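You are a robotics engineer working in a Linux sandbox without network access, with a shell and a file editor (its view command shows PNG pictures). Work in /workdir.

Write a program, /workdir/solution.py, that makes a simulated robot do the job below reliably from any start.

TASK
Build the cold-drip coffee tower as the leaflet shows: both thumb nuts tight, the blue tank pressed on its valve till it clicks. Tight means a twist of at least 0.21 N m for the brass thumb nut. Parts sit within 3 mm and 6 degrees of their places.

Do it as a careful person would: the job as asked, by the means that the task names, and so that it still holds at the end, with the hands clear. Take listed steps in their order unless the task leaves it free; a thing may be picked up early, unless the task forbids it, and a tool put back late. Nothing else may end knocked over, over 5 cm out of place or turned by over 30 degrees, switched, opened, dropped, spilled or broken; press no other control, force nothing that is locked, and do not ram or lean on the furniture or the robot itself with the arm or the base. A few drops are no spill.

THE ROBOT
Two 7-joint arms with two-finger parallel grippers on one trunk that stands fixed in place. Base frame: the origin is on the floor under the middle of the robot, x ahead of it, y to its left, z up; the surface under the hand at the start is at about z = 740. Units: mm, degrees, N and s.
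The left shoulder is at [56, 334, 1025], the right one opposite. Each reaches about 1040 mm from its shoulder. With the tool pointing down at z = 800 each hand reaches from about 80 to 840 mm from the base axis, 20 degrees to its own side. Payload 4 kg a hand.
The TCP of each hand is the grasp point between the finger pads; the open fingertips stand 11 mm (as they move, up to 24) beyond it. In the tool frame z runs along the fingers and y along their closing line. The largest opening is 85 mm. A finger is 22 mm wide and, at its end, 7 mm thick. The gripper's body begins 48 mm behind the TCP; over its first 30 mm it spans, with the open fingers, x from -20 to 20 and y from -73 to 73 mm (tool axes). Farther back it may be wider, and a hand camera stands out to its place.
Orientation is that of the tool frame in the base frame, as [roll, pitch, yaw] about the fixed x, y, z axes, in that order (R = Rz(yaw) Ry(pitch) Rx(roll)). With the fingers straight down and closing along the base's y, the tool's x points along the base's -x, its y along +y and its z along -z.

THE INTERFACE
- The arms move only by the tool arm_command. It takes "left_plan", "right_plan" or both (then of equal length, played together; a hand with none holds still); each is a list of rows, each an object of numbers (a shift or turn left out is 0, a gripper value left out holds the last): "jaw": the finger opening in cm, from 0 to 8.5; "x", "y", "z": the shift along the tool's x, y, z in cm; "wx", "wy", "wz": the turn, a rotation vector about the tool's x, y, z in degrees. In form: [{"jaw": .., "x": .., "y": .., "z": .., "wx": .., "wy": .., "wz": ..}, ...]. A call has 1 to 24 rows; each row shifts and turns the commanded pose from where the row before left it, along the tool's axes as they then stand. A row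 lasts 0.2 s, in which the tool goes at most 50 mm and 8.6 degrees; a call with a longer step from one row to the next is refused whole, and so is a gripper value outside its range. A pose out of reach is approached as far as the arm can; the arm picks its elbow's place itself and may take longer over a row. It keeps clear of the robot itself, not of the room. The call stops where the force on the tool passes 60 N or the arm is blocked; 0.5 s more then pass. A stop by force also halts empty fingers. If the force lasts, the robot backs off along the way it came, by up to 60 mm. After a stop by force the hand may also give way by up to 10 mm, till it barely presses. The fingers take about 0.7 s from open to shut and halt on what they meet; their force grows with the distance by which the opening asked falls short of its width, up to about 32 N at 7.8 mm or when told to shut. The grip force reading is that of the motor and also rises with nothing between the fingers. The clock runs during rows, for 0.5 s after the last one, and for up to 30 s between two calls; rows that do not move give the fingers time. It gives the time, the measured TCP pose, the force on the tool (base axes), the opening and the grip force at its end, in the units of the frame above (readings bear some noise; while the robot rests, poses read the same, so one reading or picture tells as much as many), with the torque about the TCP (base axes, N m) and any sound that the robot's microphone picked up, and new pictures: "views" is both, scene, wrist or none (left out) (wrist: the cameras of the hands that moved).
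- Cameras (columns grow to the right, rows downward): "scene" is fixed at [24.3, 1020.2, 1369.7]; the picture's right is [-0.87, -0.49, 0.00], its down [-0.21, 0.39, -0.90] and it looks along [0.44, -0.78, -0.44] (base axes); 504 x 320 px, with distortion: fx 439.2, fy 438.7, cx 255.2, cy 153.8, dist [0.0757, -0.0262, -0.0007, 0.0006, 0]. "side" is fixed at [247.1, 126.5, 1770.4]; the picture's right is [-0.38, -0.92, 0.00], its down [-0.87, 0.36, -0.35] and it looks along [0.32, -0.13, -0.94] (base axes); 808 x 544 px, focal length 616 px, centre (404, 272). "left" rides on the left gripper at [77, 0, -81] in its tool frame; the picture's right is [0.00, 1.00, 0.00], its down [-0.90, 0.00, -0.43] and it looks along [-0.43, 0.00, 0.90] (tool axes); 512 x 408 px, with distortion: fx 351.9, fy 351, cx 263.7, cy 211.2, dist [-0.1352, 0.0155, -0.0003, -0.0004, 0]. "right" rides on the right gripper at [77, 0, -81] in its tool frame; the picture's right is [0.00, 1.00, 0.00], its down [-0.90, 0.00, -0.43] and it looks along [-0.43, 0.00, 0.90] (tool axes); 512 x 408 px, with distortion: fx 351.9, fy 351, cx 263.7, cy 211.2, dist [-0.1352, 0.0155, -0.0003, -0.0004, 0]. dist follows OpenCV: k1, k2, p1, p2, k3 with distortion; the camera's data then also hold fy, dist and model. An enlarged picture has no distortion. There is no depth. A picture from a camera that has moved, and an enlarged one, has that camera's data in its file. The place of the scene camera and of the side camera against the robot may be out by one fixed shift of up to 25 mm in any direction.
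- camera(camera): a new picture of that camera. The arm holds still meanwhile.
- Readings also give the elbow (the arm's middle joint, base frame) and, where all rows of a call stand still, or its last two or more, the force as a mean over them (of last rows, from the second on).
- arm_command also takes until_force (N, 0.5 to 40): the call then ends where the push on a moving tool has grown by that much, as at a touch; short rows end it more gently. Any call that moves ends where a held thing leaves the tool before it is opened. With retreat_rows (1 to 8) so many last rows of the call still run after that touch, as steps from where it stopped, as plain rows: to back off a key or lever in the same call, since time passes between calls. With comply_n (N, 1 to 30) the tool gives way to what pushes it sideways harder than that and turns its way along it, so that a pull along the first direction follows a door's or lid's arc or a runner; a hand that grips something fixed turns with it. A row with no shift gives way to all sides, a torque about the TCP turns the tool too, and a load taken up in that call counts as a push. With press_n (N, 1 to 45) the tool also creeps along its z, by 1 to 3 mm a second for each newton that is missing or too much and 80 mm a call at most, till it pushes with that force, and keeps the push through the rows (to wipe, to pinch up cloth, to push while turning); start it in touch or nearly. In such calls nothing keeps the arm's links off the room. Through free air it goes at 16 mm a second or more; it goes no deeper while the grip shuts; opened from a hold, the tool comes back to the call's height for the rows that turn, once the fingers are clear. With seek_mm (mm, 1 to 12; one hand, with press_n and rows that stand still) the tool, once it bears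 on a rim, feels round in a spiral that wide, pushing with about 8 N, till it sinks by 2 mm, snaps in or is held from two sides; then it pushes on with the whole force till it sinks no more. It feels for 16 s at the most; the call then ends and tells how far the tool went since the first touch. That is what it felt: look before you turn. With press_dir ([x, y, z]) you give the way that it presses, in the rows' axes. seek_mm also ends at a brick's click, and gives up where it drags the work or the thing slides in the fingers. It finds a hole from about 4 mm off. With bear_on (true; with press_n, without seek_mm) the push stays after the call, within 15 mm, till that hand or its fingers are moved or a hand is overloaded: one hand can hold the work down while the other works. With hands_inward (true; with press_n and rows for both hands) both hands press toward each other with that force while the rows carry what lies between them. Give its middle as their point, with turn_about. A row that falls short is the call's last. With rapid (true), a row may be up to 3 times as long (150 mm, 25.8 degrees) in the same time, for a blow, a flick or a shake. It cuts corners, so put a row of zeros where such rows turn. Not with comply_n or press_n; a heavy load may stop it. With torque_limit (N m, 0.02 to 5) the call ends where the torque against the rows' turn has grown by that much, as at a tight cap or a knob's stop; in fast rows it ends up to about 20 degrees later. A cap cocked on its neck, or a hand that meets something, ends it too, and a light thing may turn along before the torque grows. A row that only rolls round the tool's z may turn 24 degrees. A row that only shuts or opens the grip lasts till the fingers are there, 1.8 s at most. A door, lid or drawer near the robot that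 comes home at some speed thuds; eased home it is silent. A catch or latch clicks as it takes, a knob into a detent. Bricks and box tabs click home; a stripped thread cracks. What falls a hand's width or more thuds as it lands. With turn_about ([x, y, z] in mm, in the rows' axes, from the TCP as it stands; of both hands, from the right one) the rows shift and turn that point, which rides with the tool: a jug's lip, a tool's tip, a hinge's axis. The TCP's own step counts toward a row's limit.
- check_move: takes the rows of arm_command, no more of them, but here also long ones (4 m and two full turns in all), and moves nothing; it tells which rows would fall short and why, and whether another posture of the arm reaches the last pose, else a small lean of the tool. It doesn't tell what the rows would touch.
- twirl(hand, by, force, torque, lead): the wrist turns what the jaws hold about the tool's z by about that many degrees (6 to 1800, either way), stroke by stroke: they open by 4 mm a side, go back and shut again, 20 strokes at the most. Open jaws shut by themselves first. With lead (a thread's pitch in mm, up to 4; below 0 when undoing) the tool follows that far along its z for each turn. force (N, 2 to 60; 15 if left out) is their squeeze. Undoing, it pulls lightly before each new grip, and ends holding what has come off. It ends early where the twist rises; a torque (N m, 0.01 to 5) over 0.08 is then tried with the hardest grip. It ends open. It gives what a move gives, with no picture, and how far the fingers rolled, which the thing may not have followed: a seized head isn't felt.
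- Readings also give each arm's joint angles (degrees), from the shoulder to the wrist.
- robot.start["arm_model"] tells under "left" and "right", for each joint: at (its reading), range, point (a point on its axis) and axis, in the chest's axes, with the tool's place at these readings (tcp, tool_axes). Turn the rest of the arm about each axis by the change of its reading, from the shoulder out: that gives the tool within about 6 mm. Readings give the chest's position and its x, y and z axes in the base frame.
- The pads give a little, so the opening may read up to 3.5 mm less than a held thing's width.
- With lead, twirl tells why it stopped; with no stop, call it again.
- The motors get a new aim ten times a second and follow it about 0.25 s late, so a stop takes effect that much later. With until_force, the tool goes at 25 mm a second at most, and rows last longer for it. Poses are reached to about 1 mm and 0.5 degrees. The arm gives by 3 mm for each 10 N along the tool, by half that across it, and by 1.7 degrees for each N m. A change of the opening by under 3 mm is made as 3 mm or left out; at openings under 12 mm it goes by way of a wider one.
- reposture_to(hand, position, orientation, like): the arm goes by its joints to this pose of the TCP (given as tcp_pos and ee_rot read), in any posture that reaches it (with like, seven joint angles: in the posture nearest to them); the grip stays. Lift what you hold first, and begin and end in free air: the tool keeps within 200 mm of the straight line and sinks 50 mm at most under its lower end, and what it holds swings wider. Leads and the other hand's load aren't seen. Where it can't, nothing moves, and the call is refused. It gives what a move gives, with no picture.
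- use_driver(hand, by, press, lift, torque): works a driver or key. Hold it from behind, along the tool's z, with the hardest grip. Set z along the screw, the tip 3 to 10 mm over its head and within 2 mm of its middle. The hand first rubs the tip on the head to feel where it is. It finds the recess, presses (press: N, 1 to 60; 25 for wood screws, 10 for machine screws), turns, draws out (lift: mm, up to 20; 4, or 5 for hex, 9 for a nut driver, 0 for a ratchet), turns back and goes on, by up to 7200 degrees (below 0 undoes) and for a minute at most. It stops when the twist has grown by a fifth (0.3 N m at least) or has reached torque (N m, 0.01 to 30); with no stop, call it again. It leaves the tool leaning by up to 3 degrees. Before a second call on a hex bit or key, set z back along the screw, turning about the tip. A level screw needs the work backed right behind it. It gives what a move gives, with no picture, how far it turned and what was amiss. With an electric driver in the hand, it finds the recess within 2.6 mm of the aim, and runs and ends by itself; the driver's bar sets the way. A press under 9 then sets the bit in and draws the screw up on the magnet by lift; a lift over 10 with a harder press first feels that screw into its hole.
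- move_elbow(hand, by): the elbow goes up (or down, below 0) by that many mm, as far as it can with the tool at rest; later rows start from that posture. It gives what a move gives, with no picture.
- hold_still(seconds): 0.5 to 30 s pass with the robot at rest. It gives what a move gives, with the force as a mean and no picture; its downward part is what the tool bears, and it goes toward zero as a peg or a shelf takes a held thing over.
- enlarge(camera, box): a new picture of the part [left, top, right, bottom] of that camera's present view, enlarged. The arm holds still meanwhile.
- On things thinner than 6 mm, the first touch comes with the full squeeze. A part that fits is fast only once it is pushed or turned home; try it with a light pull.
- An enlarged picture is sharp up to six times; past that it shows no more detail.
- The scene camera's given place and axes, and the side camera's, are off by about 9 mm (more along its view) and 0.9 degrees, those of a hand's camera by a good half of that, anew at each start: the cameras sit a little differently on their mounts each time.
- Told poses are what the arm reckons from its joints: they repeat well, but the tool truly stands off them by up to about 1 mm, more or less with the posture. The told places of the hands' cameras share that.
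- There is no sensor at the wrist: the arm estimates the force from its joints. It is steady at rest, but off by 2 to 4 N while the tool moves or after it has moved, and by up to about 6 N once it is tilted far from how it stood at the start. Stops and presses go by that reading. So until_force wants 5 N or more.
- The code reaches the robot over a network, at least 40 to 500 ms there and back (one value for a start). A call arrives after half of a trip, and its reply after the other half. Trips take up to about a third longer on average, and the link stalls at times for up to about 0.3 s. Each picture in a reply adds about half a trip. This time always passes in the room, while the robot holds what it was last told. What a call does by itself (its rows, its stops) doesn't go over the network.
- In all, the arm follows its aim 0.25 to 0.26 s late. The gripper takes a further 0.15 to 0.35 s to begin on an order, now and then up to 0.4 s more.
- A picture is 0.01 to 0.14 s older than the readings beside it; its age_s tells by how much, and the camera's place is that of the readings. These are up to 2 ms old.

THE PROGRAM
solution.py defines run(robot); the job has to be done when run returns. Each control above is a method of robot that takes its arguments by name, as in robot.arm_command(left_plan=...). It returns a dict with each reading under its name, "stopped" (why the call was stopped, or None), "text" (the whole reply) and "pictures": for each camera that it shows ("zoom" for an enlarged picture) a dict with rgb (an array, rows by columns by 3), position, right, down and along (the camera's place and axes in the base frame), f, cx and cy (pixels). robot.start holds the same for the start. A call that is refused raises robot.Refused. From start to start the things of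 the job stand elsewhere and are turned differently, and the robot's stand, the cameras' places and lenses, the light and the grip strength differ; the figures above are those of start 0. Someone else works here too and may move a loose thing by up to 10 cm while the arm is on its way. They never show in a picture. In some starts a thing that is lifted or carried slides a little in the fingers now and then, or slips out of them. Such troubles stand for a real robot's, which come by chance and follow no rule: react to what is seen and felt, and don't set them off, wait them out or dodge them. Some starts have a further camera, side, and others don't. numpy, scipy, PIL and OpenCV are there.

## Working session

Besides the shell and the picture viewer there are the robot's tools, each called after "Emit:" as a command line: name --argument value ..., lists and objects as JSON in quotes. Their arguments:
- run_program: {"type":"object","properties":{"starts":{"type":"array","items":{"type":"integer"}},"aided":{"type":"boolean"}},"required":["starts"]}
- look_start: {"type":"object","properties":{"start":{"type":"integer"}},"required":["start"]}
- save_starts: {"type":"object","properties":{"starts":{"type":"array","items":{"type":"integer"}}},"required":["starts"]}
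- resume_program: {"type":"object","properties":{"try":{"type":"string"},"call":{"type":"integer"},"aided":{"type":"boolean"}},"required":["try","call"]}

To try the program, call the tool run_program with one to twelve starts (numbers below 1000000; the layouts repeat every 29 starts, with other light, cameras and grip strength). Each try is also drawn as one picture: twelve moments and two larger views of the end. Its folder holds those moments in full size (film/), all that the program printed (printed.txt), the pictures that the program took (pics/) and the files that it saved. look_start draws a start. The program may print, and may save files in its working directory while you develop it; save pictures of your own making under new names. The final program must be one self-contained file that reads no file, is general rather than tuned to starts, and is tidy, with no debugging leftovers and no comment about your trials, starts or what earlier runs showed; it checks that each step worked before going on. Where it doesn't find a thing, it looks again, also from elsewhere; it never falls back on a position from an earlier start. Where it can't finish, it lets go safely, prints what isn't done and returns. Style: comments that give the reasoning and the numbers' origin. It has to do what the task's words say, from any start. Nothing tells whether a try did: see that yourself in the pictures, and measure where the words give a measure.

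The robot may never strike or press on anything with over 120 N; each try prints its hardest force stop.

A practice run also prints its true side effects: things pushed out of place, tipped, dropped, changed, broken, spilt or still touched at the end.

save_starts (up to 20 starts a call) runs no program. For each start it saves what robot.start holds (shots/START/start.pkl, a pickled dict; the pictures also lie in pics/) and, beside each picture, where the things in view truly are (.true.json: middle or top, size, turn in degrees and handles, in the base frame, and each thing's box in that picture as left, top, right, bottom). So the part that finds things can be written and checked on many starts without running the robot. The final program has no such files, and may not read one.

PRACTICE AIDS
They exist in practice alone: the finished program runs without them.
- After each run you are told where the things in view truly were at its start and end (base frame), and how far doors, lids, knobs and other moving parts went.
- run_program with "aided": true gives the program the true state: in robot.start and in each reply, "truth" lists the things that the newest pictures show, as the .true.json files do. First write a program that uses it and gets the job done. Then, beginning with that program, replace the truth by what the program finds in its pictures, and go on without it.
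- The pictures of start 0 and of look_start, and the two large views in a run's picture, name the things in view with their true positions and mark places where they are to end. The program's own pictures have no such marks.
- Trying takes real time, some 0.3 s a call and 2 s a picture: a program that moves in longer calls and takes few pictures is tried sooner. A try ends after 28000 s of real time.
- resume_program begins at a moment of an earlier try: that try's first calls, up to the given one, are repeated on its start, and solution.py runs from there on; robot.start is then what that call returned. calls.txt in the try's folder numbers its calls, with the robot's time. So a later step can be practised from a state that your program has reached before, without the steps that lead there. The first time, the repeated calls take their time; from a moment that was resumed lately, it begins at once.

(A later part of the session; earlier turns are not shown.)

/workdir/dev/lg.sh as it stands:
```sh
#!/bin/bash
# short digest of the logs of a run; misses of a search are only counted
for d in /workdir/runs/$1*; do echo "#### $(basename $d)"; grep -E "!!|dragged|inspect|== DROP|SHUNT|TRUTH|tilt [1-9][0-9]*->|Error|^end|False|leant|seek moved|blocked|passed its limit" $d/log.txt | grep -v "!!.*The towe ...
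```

```bash
cd /workdir; dev/lg.sh 045 170 40 | grep -v "TRUTH odd {'[a-z ]*board': \[(\[[0-9, -]*\], 180)\]}"
```

```text
#### 045_start203
== DROP dark board #102 on pale board at [ 467 -437 81]
 TRUTH odd {'dark board': [([463, -438, 758], 0)]}
 SHUNT ('right', array([ 463., -439., 775., 315., 0]), array([440., 60., 763., 450., 0]), 33)
== DROP fine err [ 1 -0.8 0 ] tilt 0 dyaw -0.1
== DROP pale board #201 on valve at [ 512 -242 79]
 #252 ins pale board at [ 524 -252] m=2.63 tilt 13 err [ 0.1 0.1 -0.3] tilt 13 dyaw 0.2
 #252 ins valve at [ 524 -252] m=0.82 tilt 32 err [-73.7 1.2 3.2] tilt 57
 (3 misses)
 TRUTH odd {'pale board': [([522, -251, 766], 13)], 'valve': [([587, -255, 755], 57)]}
 SHUNT ('right', array([ 522., -251., 768., 355., 0]), array([ 580., -240., 768., 390., 0]), 16)
 #299 ins pale board at [ 580 -240] m=1.01 tilt 34 low 2.3 err [ 0.2 -0.2 -2.9] tilt 56 dyaw 0.2
 (1 misses)
 SHUNT ('right', array([ 579., -235., 767., 31., 0]), array([ 580., -240., 765., 30., 0]), 15)
 #318 ins pale board at [ 580 -240] m=0.79 tilt 43 low 9.3 err [-5.3 9.7 4.5] tilt 90 dyaw -0.2
 #318 ins valve at [ 580 -240] m=0.58 tilt 55 err [ 1.6 -0.6 0.6] tilt 57
 SHUNT ('right', array([ 568., -215., 777., 29., 0]), array([ 580., -240., 768., 30., 0]), 14)
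 !! #320 the hand met something on its way down to the pale board.
 #374 ins pale board at [ 568 -215] m=0.63 tilt 34 low 16.1 err [ 11.8 -11 8.5] tilt 90 dyaw -0.3
 (2 misses)
 #393 ins pale board at [ 500 -280] m=0.52 tilt 4 low 6.3 err [-121.9 -104.8 -11.4] tilt 90 dyaw 7
 (1 misses)
 #400 ins pale board at [ 324 -300] m=1.09 tilt 48 low 3.7 err [-285.4 -61.7 36.9] tilt 90 dyaw -69.7
 (1 misses)
 #410 ins valve at [ 584 -252] m=1.02 tilt 58 err [ 0.6 -0.6 1 ] tilt 57
 TRUTH odd {'pale board': [([572, -225, 769], 90)], 'valve': [([577, -251, 755], 57)]}
 SHUNT ('left', array([ 287., -287., 805., 289., 0]), array([ 480., -140., 801., 270., 0]), 19)
 !! #415 the fingers missed the pale board.
 (2 misses)
 #482 ins pale board at [ 500 -280] m=0.54 tilt 3 low 6 err [-121.9 -105.1 -11.7] tilt 90 dyaw 7.1
 (4 misses)
 #510 ins valve at [ 578 -252] m=1.05 tilt 58 err [ 0.3 -0.4 0.5] tilt 57
 (1 misses)
 TRUTH odd {'pale board': [([572, -225, 769], 90)], 'valve': [([577, -251, 755], 57)]}
 (1 misses)
 #571 ins pale board at [ 500 -280] m=0.55 tilt 4 low 4.8 err [-122.6 -105.1 -12 ] tilt 90 dyaw 6.8
 #571 ins valve at [ 500 -280] m=0.52 tilt 120 low 33.2 err [-51.5 -11.8 36.9] tilt 57
 #578 ins pale board at [ 512 -242 819] m=1.08 tilt 40 low 95 err [-134.2 -30.5 130.2] tilt 90 dyaw -7.3
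 (1 misses)
 #585 ins valve at [ 577 -251] m=1.13 tilt 57 err [-0.2 0.4 -0.6] tilt 57
 TRUTH odd {'pale board': [([572, -225, 769], 90)], 'valve': [([577, -251, 755], 57)]}
#### 045_start204
== DROP dark board #95 on cup at [563 276 80]
 (1 misses)
== DROP fine err [-0.4 0.3 0 ] tilt 0 dyaw 0.1
== DROP pale board #147 on tank at [ 501 -280 80]
 #201 ins pale board at [ 432 -200] m=2.58 tilt 33 low -1 err [-0.3 -0.1 -0 ] tilt 33 dyaw 0.7
 (2 misses)
 #220 ins tank at [416 100] m=0.60 tilt 87 err [-120.4 418.1 -3.9] tilt 0
 SHUNT ('right', array([ 475., -262., 795., 321., 0]), array([580., 20., 796., 390., 0]), 17)
 !! #232 the fingers missed the pale board.
 (1 misses)
 #299 ins pale board at [448 0] m=0.98 tilt 39 low 22.8 err [714.9 411.4 819.8] tilt 180 dyaw -46.6
 SHUNT ('left', array([351., 35., 827., -4., 0]), array([640., 40., 804., 0., 0]), 18)
 !! #303 the fingers missed the pale board.
 #359 ins pale board at [351 35] m=0.79 tilt 36 low 33.6 err [729.8 529.7 828.1] tilt 180 dyaw 41.2
 #367 ins pale board at [448 0] m=1.10 tilt 39 low 14.6 err [705 408 811.3] tilt 180 dyaw -45.5
 SHUNT ('right', array([341., 32., 819., -3., 0]), array([ 580., -140., 804., 30., 0]), 18)
 !! #371 the fingers missed the pale board.
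 #430 ins pale board at [341 32] m=0.52 tilt 33 err [764.7 455.8 755.8] tilt 180 dyaw 47
 #438 ins pale board at [448 0] m=0.59 tilt 46 low 17.2 err [750.5 336 818.4] tilt 180 dyaw 17.1
 #448 ins pale board at [416 100] m=0.78 tilt 41 low 20 err [790.6 562.7 813.4] tilt 180 dyaw 62.4
 #455 ins pale board at [341 32] m=0.50 tilt 33 low 2.1 err [764.6 451.6 757.2] tilt 180 dyaw 46.8
 SHUNT ('left', array([427., 187., 822., 300., 0]), array([700., 100., 802., 285., 0]), 16)
 !! #458 the fingers missed the pale board.
 #512 ins pale board at [427 187] m=1.10 tilt 39 low 16.6 err [706.7 533.4 812.9] tilt 180 dyaw -41.5
 SHUNT ('left', array([343., 157., 821., 1., 0]), array([640., 40., 804., 0., 0]), 17)
 !! #515 the fingers missed the pale board.
 (2 misses)
 #588 ins pale board at [416 96] m=0.71 tilt 54 low 14.4 err [754.2 518.2 819.9] tilt 180 dyaw 77.6
 (2 misses)
== DROP set-up the pale board is not where it should be
 #665 ins pale board at [390 142] m=0.91 tilt 37 low 22.9 err [644.9 518.6 815.5] tilt 180 dyaw -42.7
 !! #667 Not done: dark board, pale board, carafe, funnel, cup, filter, spreader, nut, nut, valve, tank, lid.
end 667 2074 636MB {'pale board': [([-364, -376, 6], 180)]}
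#### 045_start207
== DROP dark board #94 on base at [499 55 231]
 #122 ins dark board at [552 83] m=2.17 tilt 26 err [-0.4 -0.7 -0.2] tilt 155 dyaw 0.4
 TRUTH odd {'dark board': [([549, 83, 758], 155)]}
 SHUNT ('left', array([512., 132., 765., 306., 12]), array([598., 300., 765., 360., 12]), 25)
 #138 ins dark board at [660 300] m=2.39 tilt 0 err [ 0.2 -1 -0.4] tilt 180 dyaw -0.2
== DROP fine err [ 0.2 -1 0 ] tilt 180 dyaw -0.2
== DROP pale board #153 on base at [396 -22 213]
 #205 ins pale board at [ 372 -320] m=1.03 tilt 37 low 21.4 err [ 28.3 -197.8 781 ] tilt 158 dyaw -6.9
 TRUTH odd {'dark board': [([660, 296, 746], 180)], 'pale board': [([250, -102, 40], 158)]}
 SHUNT ('right', array([ 310., -299., 847., 1., 0]), array([ 648., -276., 826., 330., 0]), 22)
 !! #208 the fingers missed the pale board.
 (1 misses)
 #270 ins pale board at [ 372 -320] m=0.69 tilt 46 low 10.6 err [ 68 -177.9 763.4] tilt 158 dyaw -61
 (2 misses)
 TRUTH odd {'dark board': [([660, 296, 746], 180)], 'pale board': [([253, -103, 39], 159)]}
 SHUNT ('right', array([ 320., -281., 806., 472., 0]), array([ 660., -300., 795., 645., 0]), 18)
 !! #287 the fingers missed the pale board.
 (1 misses)
 #346 ins pale board at [ 372 -320] m=0.70 tilt 46 low 9 err [ 63.1 -177.2 764.9] tilt 159 dyaw -60.5
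 (2 misses)
 TRUTH odd {'dark board': [([660, 296, 746], 180)], 'pale board': [([258, -105, 38], 159)]}
 SHUNT ('right', array([ 320., -282., 805., 293., 0]), array([ 620., -260., 796., 345., 0]), 20)
 !! #366 the fingers missed the pale board.
 (1 misses)
 #425 ins pale board at [ 372 -320] m=1.05 tilt 43 low 13.2 err [ 46.2 -191.7 770.4] tilt 160 dyaw -57.9
 TRUTH odd {'dark board': [([660, 296, 746], 180)], 'pale board': [([262, -106, 37], 160)]}
 SHUNT ('left', array([ 308., -298., 810., 296., 0]), array([580., 200., 797., 345., 0]), 19)
 !! #430 the fingers missed the pale board.
 (1 misses)
 #488 ins pale board at [ 376 -216] m=0.83 tilt 41 low 19.7 err [ 86.5 -46.8 787.4] tilt 161 dyaw 81.9
 TRUTH odd {'dark board': [([660, 296, 746], 180)], 'pale board': [([267, -107, 36], 161)]}
 SHUNT ('right', array([ 354., -154., 826., 91., 0]), array([ 620., -260., 806., 0., 0]), 16)
 !! #492 the fingers missed the pale board.
 (1 misses)
 #552 ins pale board at [ 376 -216] m=0.85 tilt 41 low 19.2 err [ 81.8 -45.8 788 ] tilt 161 dyaw 81.2
 TRUTH odd {'dark board': [([660, 296, 746], 180)], 'pale board': [([271, -108, 35], 161)]}
== DROP dark board #572 on carafe at [611 132 79]
 #624 ins dark board at [599 173] m=2.35 tilt 1 err [ 0.1 -0.9 -0.4] tilt 180 dyaw -0.5
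 #624 ins pale board at [599 173] m=1.11 tilt 0 low -1 err [392.9 268.4 711.5] tilt 162 dyaw -20.4
 (1 misses)
#### 045_start210
== DROP set-up SLIP
== DROP pale board #125 on lid at [ 602 -521 80]
 #179 ins pale board at [ 614 -535] m=1.45 tilt 2 low 9.7 err [ 0.9 -2.3 -1.9] tilt 28 dyaw -0.3
 #179 ins lid at [ 614 -535] m=0.67 tilt 7 err [ 35.1 -13.6 2.4] tilt 0
 (4 misses)
 TRUTH odd {'pale board': [([610, -532, 759], 28)]}
 SHUNT ('right', array([ 611., -534., 773., 32., 0]), array([ 540., -340., 763., 0., 0]), 16)
 !! #215 the fingers missed the pale board.
 (1 misses)
== DROP fine err [ 0.4 -0.5 0 ] tilt 0 dyaw 0.1
== DROP dark board #266 on base at [ 457 -219 171]
 #318 ins dark board at [ 456 -238] m=2.09 tilt 5 err [ 0.6 -0.3 -0.6] tilt 5 dyaw 0.3
 #318 ins nut at [ 456 -238] m=0.57 tilt 73 low 1.4 err [72.8 7.6 8.4] tilt 0
 (2 misses)
 #345 ins nut at [ 457 -219] m=0.55 tilt 53 low 32.9 err [71.1 14.8 38.6] tilt 0
 (1 misses)
 TRUTH odd {'dark board': [([456, -239, 754], 5)]}
 SHUNT ('right', array([ 438., -246., 763., 18., 0]), array([ 520., -340., 763., 0., 0]), 21)
 !! #356 SLIP
 #415 ins dark board at [ 451 -240] m=2.13 tilt 5 err [ 0.3 -0.6 0.1] tilt 5 dyaw -0.3
 #415 ins nut at [ 451 -240] m=0.57 tilt 73 low 2.1 err [67.4 5.4 9 ] tilt 0
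 (4 misses)
 TRUTH odd {'dark board': [([451, -241, 754], 5)]}
 SHUNT ('left', array([ 432., -248., 763., 18., 0]), array([463., 10., 763., 30., 0]), 23)
 #467 ins nut at [480 20] m=0.55 tilt 58 low 6.7 err [115.2 267.3 12.8] tilt 0
== DROP fine err [ 0.4 -1.5 0 ] tilt 0 dyaw 0
 !! #469 Not done: dark board, pale board, carafe, funnel, cup, filter, spreader, nut, nut, valve, tank, lid.
end 469 1385.2 665MB {}
#### 045_start211
== DROP set-up the dark board is not where it should be
== DROP set-up SLIP
 #189 ins valve at [ 493 -261] m=0.50 tilt 28 low 3.1 err [ 66.1 -52.2 7.6] tilt 56
 #198 ins valve at [ 436 -204] m=1.25 tilt 57 err [-0.2 -0.5 -0.3] tilt 56
 TRUTH odd {'valve': [([432, -208, 755], 56)]}
== DROP dark board #212 on nut at [ 457 -116 212]
 #264 ins dark board at [ 455 -121] m=1.60 tilt 8 low -2.7 err [ 0.1 0.2 -1.4] tilt 8 dyaw 0.2
 (1 misses)
 #264 ins valve at [ 455 -121] m=0.50 tilt 8 low 1.9 err [27.1 87.5 7.9] tilt 56
 (1 misses)
 #294 ins valve at [ 432 -208] m=1.27 tilt 57 err [-0.2 -0.5 -0.2] tilt 56
 TRUTH odd {'dark board': [([457, -120, 758], 8)], 'valve': [([432, -208, 755], 56)]}
 SHUNT ('left', array([ 438., -116., 760., 349., 0]), array([603., 230., 763., 330., 0]), 21)
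== DROP fine err [ 0.1 -0.2 0 ] tilt 0 dyaw -0.3
== DROP pale board #330 on nut at [470 -96 187]
 #383 ins pale board at [458 -93] m=2.53 tilt 23 err [-0.7 -0.2 -0.7] tilt 23 dyaw -0.4
 #383 ins nut at [458 -93] m=0.87 tilt 68 low 24.1 err [-26.7 6.7 27.9] tilt 23
 (2 misses)
 #403 ins nut at [470 -96] m=1.10 tilt 59 low 25.8 err [-19.3 6.6 29.1] tilt 23
 (1 misses)
 #413 ins valve at [ 432 -208] m=1.22 tilt 57 err [-0.3 -0.4 -0.2] tilt 56
 TRUTH odd {'pale board': [([461, -94, 757], 23)], 'valve': [([432, -208, 755], 56)], 'nut': [([478, -95, 750], 23)]}
 SHUNT ('right', array([460., -94., 773., 69., 0]), array([ 540., -240., 773., 30., 0]), 21)
 !! #417 SLIP
 #472 ins pale board at [444 -87] m=2.54 tilt 22 err [ 0.1 -0.1 -0.3] tilt 22 dyaw 0.4
 #472 ins nut at [444 -87] m=0.75 tilt 81 low 2.4 err [-10.8 -21.1 9.4] tilt 0
 (1 misses)
 #482 ins nut at [459 -88] m=0.54 tilt 158 low 3.7 err [-24.5 1.7 8.4] tilt 0
 (2 misses)
 #502 ins nut at [455 -95] m=0.83 tilt 60 low 17.5 err [-32.6 6.8 23.9] tilt 0
 (1 misses)
 #512 ins valve at [ 432 -208] m=1.20 tilt 57 err [-0.1 -0.1 -0.2] tilt 56
 TRUTH odd {'pale board': [([448, -90, 756], 22)], 'valve': [([432, -208, 755], 56)]}
 SHUNT ('right', array([ 433., -129., 765., 69., 12]), array([ 538., -220., 765., 0., 12]), 29)
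== DROP fine err [-0.2 -0.3 0 ] tilt 0 dyaw -0.4
 !! #530 Not done: dark board, pale board, carafe, funnel, cup, filter, spreader, nut, nut, valve, tank, lid.
end 530 1693 721MB {'valve': [([432, -208, 755], 56)]}
#### 045_start213
== DROP dark board #101 on spreader at [486 333 80]
 #129 ins dark board at [485 345] m=2.31 tilt 18 err [ 0.1 -0.2 0.3] tilt 17 dyaw 0.4
 TRUTH odd {'dark board': [([485, 343, 754], 17)]}
 SHUNT ('left', array([451., 322., 763., 31., 0]), array([560., 120., 763., 270., 0]), 22)
== DROP fine err [0.2 1 0 ] tilt 0 dyaw 0.3
== DROP pale board #161 on base at [ 520 -199 230]
 #215 ins pale board at [ 396 -196] m=0.92 tilt 43 low 35 err [-147.5 30.8 65.5] tilt 36 dyaw 80.9
 #224 ins pale board at [ 420 -260] m=2.50 tilt 36 err [-0.6 0.5 -0.5] tilt 36 dyaw 0.1
 (1 misses)
 TRUTH odd {'pale board': [([479, -206, 762], 36)]}
 SHUNT ('left', array([ 523., -156., 776., 228., 44]), array([ 523., -113., 776., 390., 44]), 59)
 #253 ins pale board at [580 -80] m=0.75 tilt 40 low 11.5 err [-6.7 11.4 5.7] tilt 90 dyaw 4.7
 SHUNT ('right', array([580., -67., 784., 35., 0]), array([ 580., -380., 772., 0., 0]), 19)
 #270 ins pale board at [ 580 -380] m=0.62 tilt 35 low 15 err [-1.9 14.2 7.5] tilt 90 dyaw 0.3
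 SHUNT ('right', array([ 577., -366., 780., 0., 0]), array([580., -80., 765., 30., 0]), 16)
 #286 ins pale board at [580 -80] m=0.51 tilt 57 low 2.4 err [-43.5 -36.2 9.4] tilt 85 dyaw -36.6
 TRUTH odd {'base': [([551, -64, 771], 105)], 'pale board': [([580, -76, 804], 85)]}
 !! #332 the base cannot be found.
 TRUTH odd {'base': [([551, -64, 771], 105)], 'pale board': [([580, -76, 804], 85)]}
== DROP FAILED the base cannot be found
ValueError: high <= 0
end 377 1035.4 725MB {'base': [([551, -64, 771], 105)], 'pale board': [([580, -76, 804], 85)]}
```

```bash
cd /workdir; sed -n '/#224 inspect pale/,/#332/p' runs/045_start213/log.txt | cut -c1-230; echo; sed -n '/SHUNT.*475/,/#299/p' runs/045_start204/log.txt | cut -c1-230;  echo; grep -B4 "#356 Look" runs/045_start210/log.txt | cut -c1-200; grep -B4 "#417 Look" runs/045_start211/log.txt | cut -c1-200; grep -B3 "#215 Look" runs/045_start210/log.txt | cut -c1-200; sed -n '225,287p' runs/045_start213/calls.txt | awk '{printf "%s:%s:%s ", $1, $2, substr($4,1,3)}'
```

```text
  #224 inspect pale board at [ 420. -260.  740.] 34s m=2.50 tilt 36 low -0.3 err [-0.6  0.5 -0.5] tilt 36 dyaw 0.1
  #224 inspect carafe at [ 420. -260.  740.] 30s m=0.38 tilt 88 low 1.8 err [ 44.6 -58.9   1. ] tilt 0
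  #231 inspect carafe at [ 389. -186.  740.] 7s m=1.60 tilt 0 low 0.1 err [0.2 0.1 0.1] tilt 0
  TRUTH odd {'pale board': [([479.0, -206.0, 762.0], 36)]}
  survey #231 worst [('cup', np.float64(1.3)), ('nut', np.float64(1.3))] tube [array([ 449., -379.])]
  base err [-0.7 -0.1  0. ] tilt 0 dyaw 0.6
  SHUNT ('left', array([ 523., -156.,  776.,  228.,   44.]), array([ 523., -113.,  776.,  390.,   44.]), 59)
    #234 route left miss [-0. -1. 64.  0.  0.] joints [ 13.  82. -69.  40.  24.  80.  88.] off [-11.  11. -53.   0.  53.  -2. -20.]
      #235 move_elbow ['by 72'] F [-0.3, 1.0, -1.2] [0.02, 0.05, 0.2] [522.8, -156.3, 840.8] 64.5 
    #240 route left miss [ -0.  -1. 140.   0.  -0.] joints [ 83.  57.  46.  63.   7.  66. -87.] off [ 27.   4.  65.   3. -52. -17.  26.]
      #243 arm_command ['stopped in row 7 (left hand): touch'] F [-0.2, -0.1, -0.8] [0.03, -0.19, 0.24] [523.3, -112.9, 791.6] 12.0 
      #244 arm_command ['stopped in row 5 (left hand): touch'] F [0.0, 0.5, -1.0] [0.1, -0.19, 0.23] [523.1, -113.1, 791.5] 12.0 
  #244 lower short 15.1 lateral [0.5 0.1] F [0.0, 0.5, -1.0]
  #253 inspect pale board at [580. -80. 740.] 37s m=0.75 tilt 40 low 11.5 err [-6.7 11.4  5.7] tilt 90 dyaw 4.7
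  SHUNT ('right', array([580., -67., 784.,  35.,   0.]), array([ 580., -380.,  772.,    0.,    0.]), 19)
      #261 arm_command ['stopped in row 12 (right hand): touch'] F [-1.2, -0.1, 1.7] [0.05, -0.21, 0.1] [580.4, -380.2, 775.0] 12.0 
      #262 arm_command ['stopped in row 4 (right hand): touch'] F [-1.2, -0.2, 2.2] [0.04, -0.14, 0.09] [580.7, -380.0, 774.9] 12.0 
  #262 lower short 2.7 lateral [0.7 0. ] F [-1.2, -0.2, 2.2]
  #270 inspect pale board at [ 580. -380.  740.] 34s m=0.62 tilt 35 low 15.0 err [-1.9 14.2  7.5] tilt 90 dyaw 0.3
  SHUNT ('right', array([ 577., -366.,  780.,    0.,    0.]), array([580., -80., 765.,  30.,   0.]), 16)
      #277 arm_command ['stopped in row 8 (right hand): touch'] F [1.1, -0.7, 0.9] [0.09, -0.11, 0.08] [582.2, -79.1, 813.4] 12.0 
      #278 arm_command ['stopped in row 4 (right hand): touch'] F [1.8, 0.9, 0.6] [0.04, -0.23, 0.05] [582.0, -79.1, 813.3] 12.0 
  #278 lower short 48.8 lateral [2.  0.9] F [1.8, 0.9, 0.6]
  #286 inspect pale board at [580. -80. 740.] 35s m=0.51 tilt 57 low 2.4 err [-43.5 -36.2   9.4] tilt 85 dyaw -36.6
    #290 reposture left elbow off [ 27. -70.   6.]
    #312 reposture left elbow off [ 23. -66.   6.]
    #325 reposture right elbow off [35. 88.  5.]
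  TRUTH odd {'base': [([551.0, -64.0, 771.0], 105)], 'pale board': [([580.0, -76.0, 804.0], 85)]}
  !! #332 Looking again: the base cannot be found.

  SHUNT ('right', array([ 475., -262.,  795.,  321.,    0.]), array([580.,  20., 796., 390.,   0.]), 17)
  !! #232 Looking again: the fingers missed the pale board.
    #238 reposture left elbow off [ 33. -84.   5.]
    #249 reposture right elbow off [29. 74.  6.]
    #262 reposture left elbow off [ 23. -66.   6.]
    #275 reposture right elbow off [24. 66.  6.]
  #288 inspect pale board at [ 475. -262.  740.] 36s m=0.02 tilt 41 low -2.1 err [820.3 119.4 757. ] tilt 180 dyaw 46.4
    #294 reposture left elbow off [  6. -24.   3.]
  #299 inspect pale board at [448.   0. 740.] 35s m=0.98 tilt 39 low 22.8 err [714.9 411.4 819.8] tilt 180 dyaw -46.6

  survey #352 worst [('funnel', np.float64(1.8)), ('spreader', np.float64(1.1))] tube [array([ 450., -428.])]
  base err [-0.4  0.1  0. ] tilt 0 dyaw -0.2
  SHUNT ('right', array([ 438., -246.,  763.,   18.,    0.]), array([ 520., -340.,  763.,    0.,    0.]), 21)
      #356 arm_command ['stopped in row 6 (right hand): the held thing left the tool'] F [-1.0, -2.8, 1.9] [0.35, -0.15, 0.02] [437.9, -245.8, 824.6] 42.1 
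  !! #356 Looking again: the right arm stopped on its way up: stopped in row 6 (right hand): the held thing left the tool; the commanded pose is now the measured one.
  survey #413 worst [('nut', np.float64(35.6)), ('spreader', np.float64(1.4))] tube [array([ 499., -379.])]
  base err [0.5 0.5 0. ] tilt 0 dyaw 0.1
  SHUNT ('right', array([460., -94., 773.,  69.,   0.]), array([ 540., -240.,  773.,   30.,    0.]), 21)
      #417 arm_command ['stopped in row 4 (right hand): the held thing left the tool'] F [-0.9, 0.9, -1.4] [-0.02, 0.07, -0.18] [459.2, -93.5, 813.5] 0.0 
  !! #417 Looking again: the right arm stopped on its way up: stopped in row 4 (right hand): the held thing left the tool; the commanded pose is now the measured one.
  base err [-0.1  0.   0. ] tilt 0 dyaw -0.2
  SHUNT ('right', array([ 611., -534.,  773.,   32.,    0.]), array([ 540., -340.,  763.,    0.,    0.]), 16)
      #215 arm_command ['stopped in row 1 (right hand): the held thing left the tool'] F [-0.6, -2.2, 1.0] [0.32, -0.16, -0.07] [610.0, -534.6, 775.8] 0.0 
  !! #215 Looking again: the fingers missed the pale board.
225:588.0:arm 226:590.2:arm 227:590.4:enl 228:594.6:arm 229:594.7:enl 230:599.0:arm 231:599.0:enl 232:611.7:arm 233:617.9:arm 234:619.4:arm 235:621.9:mov 236:625.2:arm 237:626.8:arm 238:628.8:arm 239:634.2:arm 240:638.2:arm 241:639.0:arm 242:645.4:arm 243:647.4:arm 244:649.0:arm 245:650.0:arm 246:651.2:arm 247:656.2:arm 248:659.8:arm 249:659.9:enl 250:664.2:arm 251:664.3:enl 252:668.5:arm 253:668.6:enl 254:702.6:arm 255:706.9:arm 256:708.7:arm 257:710.6:arm 258:715.0:arm 259:715.8:arm 260:720.5:arm 261:723.5:arm 262:725.0:arm 263:726.2:arm 264:727.4:arm 265:731.8:arm 266:731.9:enl 267:736.2:arm 268:736.3:enl 269:740.5:arm 270:740.6:enl 271:774.7:arm 272:779.5:arm 273:781.3:arm 274:783.1:arm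 275:787.9:arm 276:788.7:arm 277:792.0:arm 278:793.4:arm 279:794.6:arm 280:795.6:arm 281:800.0:arm 282:800.1:enl 283:804.4:arm 284:804.4:enl 285:808.7:arm 286:808.8:enl 287:844.2:arm 
```

View /workdir/runs/045_start213/film.png

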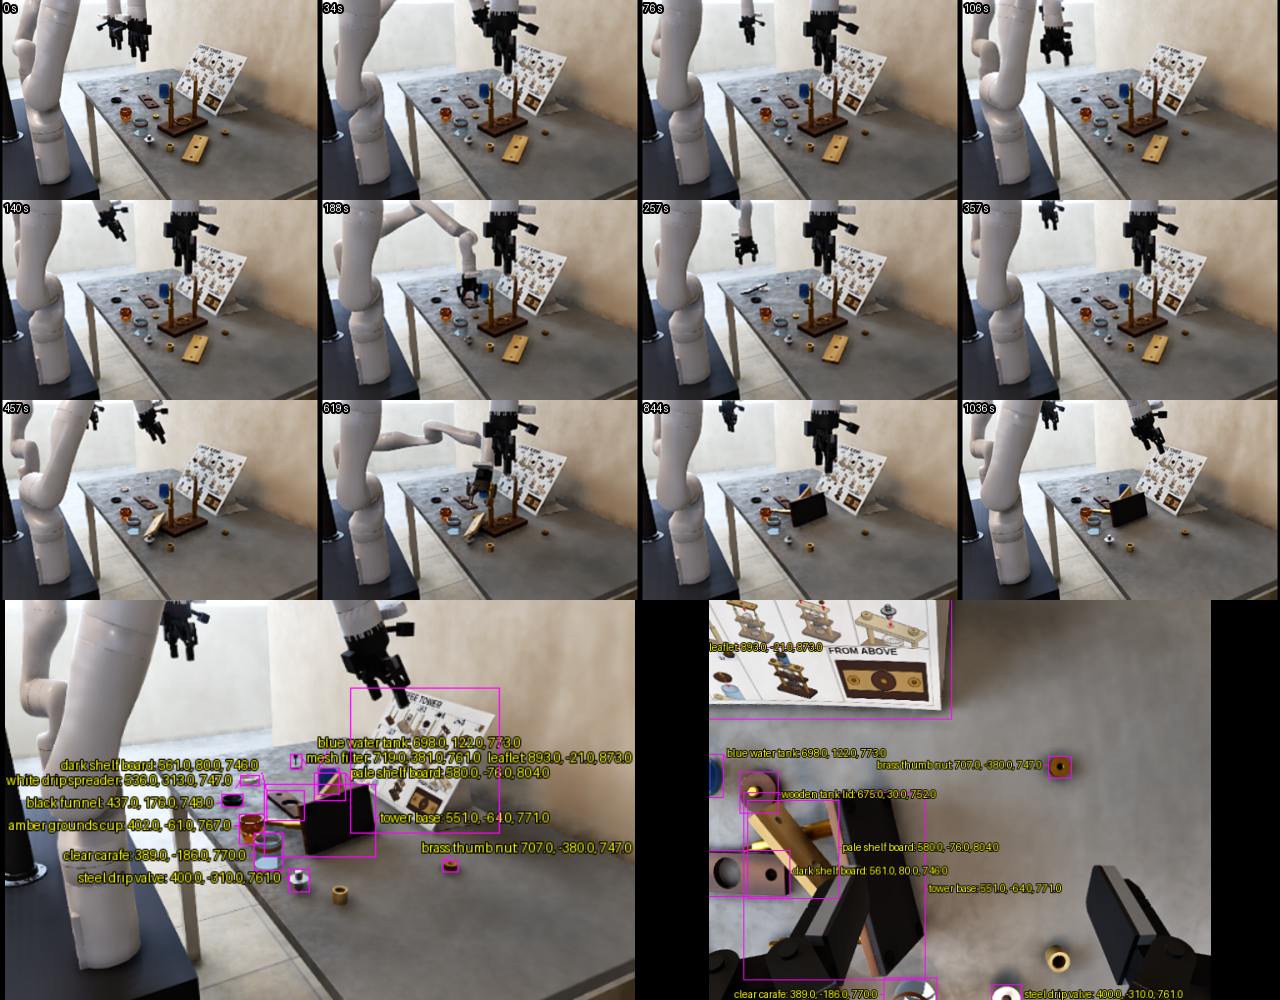

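```bash
cd /workdir; wc -l src/*.py; diff -r /tmp/src_044 src | head -400
```

```text
   475 src/a_model.py
   178 src/b_vision.py
   188 src/c_arm.py
   180 src/d_plan.py
   161 src/e_find.py
   845 src/f_job.py
   122 src/z_dev.py
  2149 total
diff -r /tmp/src_044/a_model.py src/a_model.py
331c331,332
<             yield np.hypot(along, across) - radius, self.place[2] + top
---
>             lean = abs(self.axes[2, :2]) @ [half_length, half_width]  # of a board that is propped up
>             yield np.hypot(along, across) - radius, self.place[2] + top + lean
diff -r /tmp/src_044/e_find.py src/e_find.py
139a140
>         # Its long edges give its direction, even if it leans or the place is at one of its ends.
141c142,148
<         return refined(best(best_of(guesses, shifts, [30, 30, 12], 4))[0])
---
>         board = best(best_of(guesses, shifts, [30, 30, 12], 4))[0]
>         leans = grid([-36, -18, 0, 18, 36], [-36, -24, -12, 0, 12, 24, 36], [0]) if propped else [0 * UP]
>         guesses = [Thing(name, board.to_world([along, 0, 0]), spin(UP * board.yaw) @ spin(lean))
>                    for along in (-55, 0, 55) for lean in leans]
>         for guess in guesses:
>             guess.place[2] += place[2] + 10 - guess.bottom
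>         return refined(best(best_of(guesses, shifts, [30, 30, 12], 6))[0])
diff -r /tmp/src_044/f_job.py src/f_job.py
362c362
<         """For a part that is too hemmed in for a proper grip: any grip round its middle, and a place in the open."""
---
>         """For a part that is too hemmed in for a proper grip: any grip that fits, and a place in the open."""
365c365,366
<         pitches, lifts = grid(PITCHES[::2], [-6, 0, 4, 8]).T
---
>         pitches, lifts, alongs = grid(PITCHES[::2], [-6, 0, 4, 8], spaced(-60, 60, 20) if part.kind.oblong else [0]).T
>         points = alongs[:, None] * part.axes[:, 0] + lifts[:, None] * UP
372c373
<                     poses = pad_pose(middle + lifts[:, None] * UP, azimuth, pitches, width, part.bottom + 2)
---
>                     poses = pad_pose(middle + points, azimuth, pitches, width, part.bottom + 2)
374c375
<                     costs += self.wariness(arm, part.middle, azimuth) + lifts / 4 + width / 4
---
>                     costs += self.wariness(arm, part.middle, azimuth) + (lifts + width + abs(alongs) / 2) / 4
378c379,380
<                 for azimuth in arm.bearing(spot) + np.array([-60, 0, 60]):
---
>                 along_spot = spot[2] + start[3] - part.yaw + np.array([0, 180])
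>                 for azimuth in along_spot if part.kind.oblong else arm.bearing(spot) + np.array([-60, 0, 60]):
383c385
<                         best = Shunt(total, arm, opening, start, end, standing(part.name, spot))
---
>                         best = Shunt(total, arm, opening, start, end, standing(part.name, spot, spot[2]))
387a390,391
>         if part.kind.oblong:  # however it leans, it drops flat when it is let go
>             return self.plan_shunt(part)
390a395,406
>     def plan_room(self, part):
>         """For a part that no hand can take: a neighbour, and the move that puts it out of the way."""
>         room = [standing("base", part.middle, yaw) for yaw in (0, 90)]  # about what a hand needs
>         gaps = {other: next(other.gaps(part.corners()))[0].min() for other in self.others(part, *self.tower)
>                 if other.name in [step[0] for step in STEPS] and not other.astray}
>         for other in sorted(gaps, key=gaps.get):
>             if gaps[other] < 60:
>                 move = self.plan_relay(other, self.rate_picks(other), keep_off=room)
>                 if move.arm:
>                     return other, move
>         raise Trouble(f"no hand can bring the {part.name} to its place")
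> 
535,536c551,554
<             lead = 14 * unsure  # after a swing, the pads' corners may touch first
<             if not -4 < self.lower(arm, self.hover(arm, move.goal, move.end_azimuth, lead), lead) < 4 + lead:
---
>             # After a swing, the pads' corners may touch first, or the part may have slid up in them.
>             play = 14 * unsure
>             pose = moved(self.hover(arm, move.goal, move.end_azimuth, play), -play * UP)
>             if not -4 < self.lower(arm, pose, 2 * play) < 4 + 2 * play:
688,689c706,707
<             if not np.isfinite(move.cost):
<                 raise Trouble(f"no hand can bring the {name} to its place")
---
>             if not move.arm:
>                 part, move = self.plan_room(part)
```

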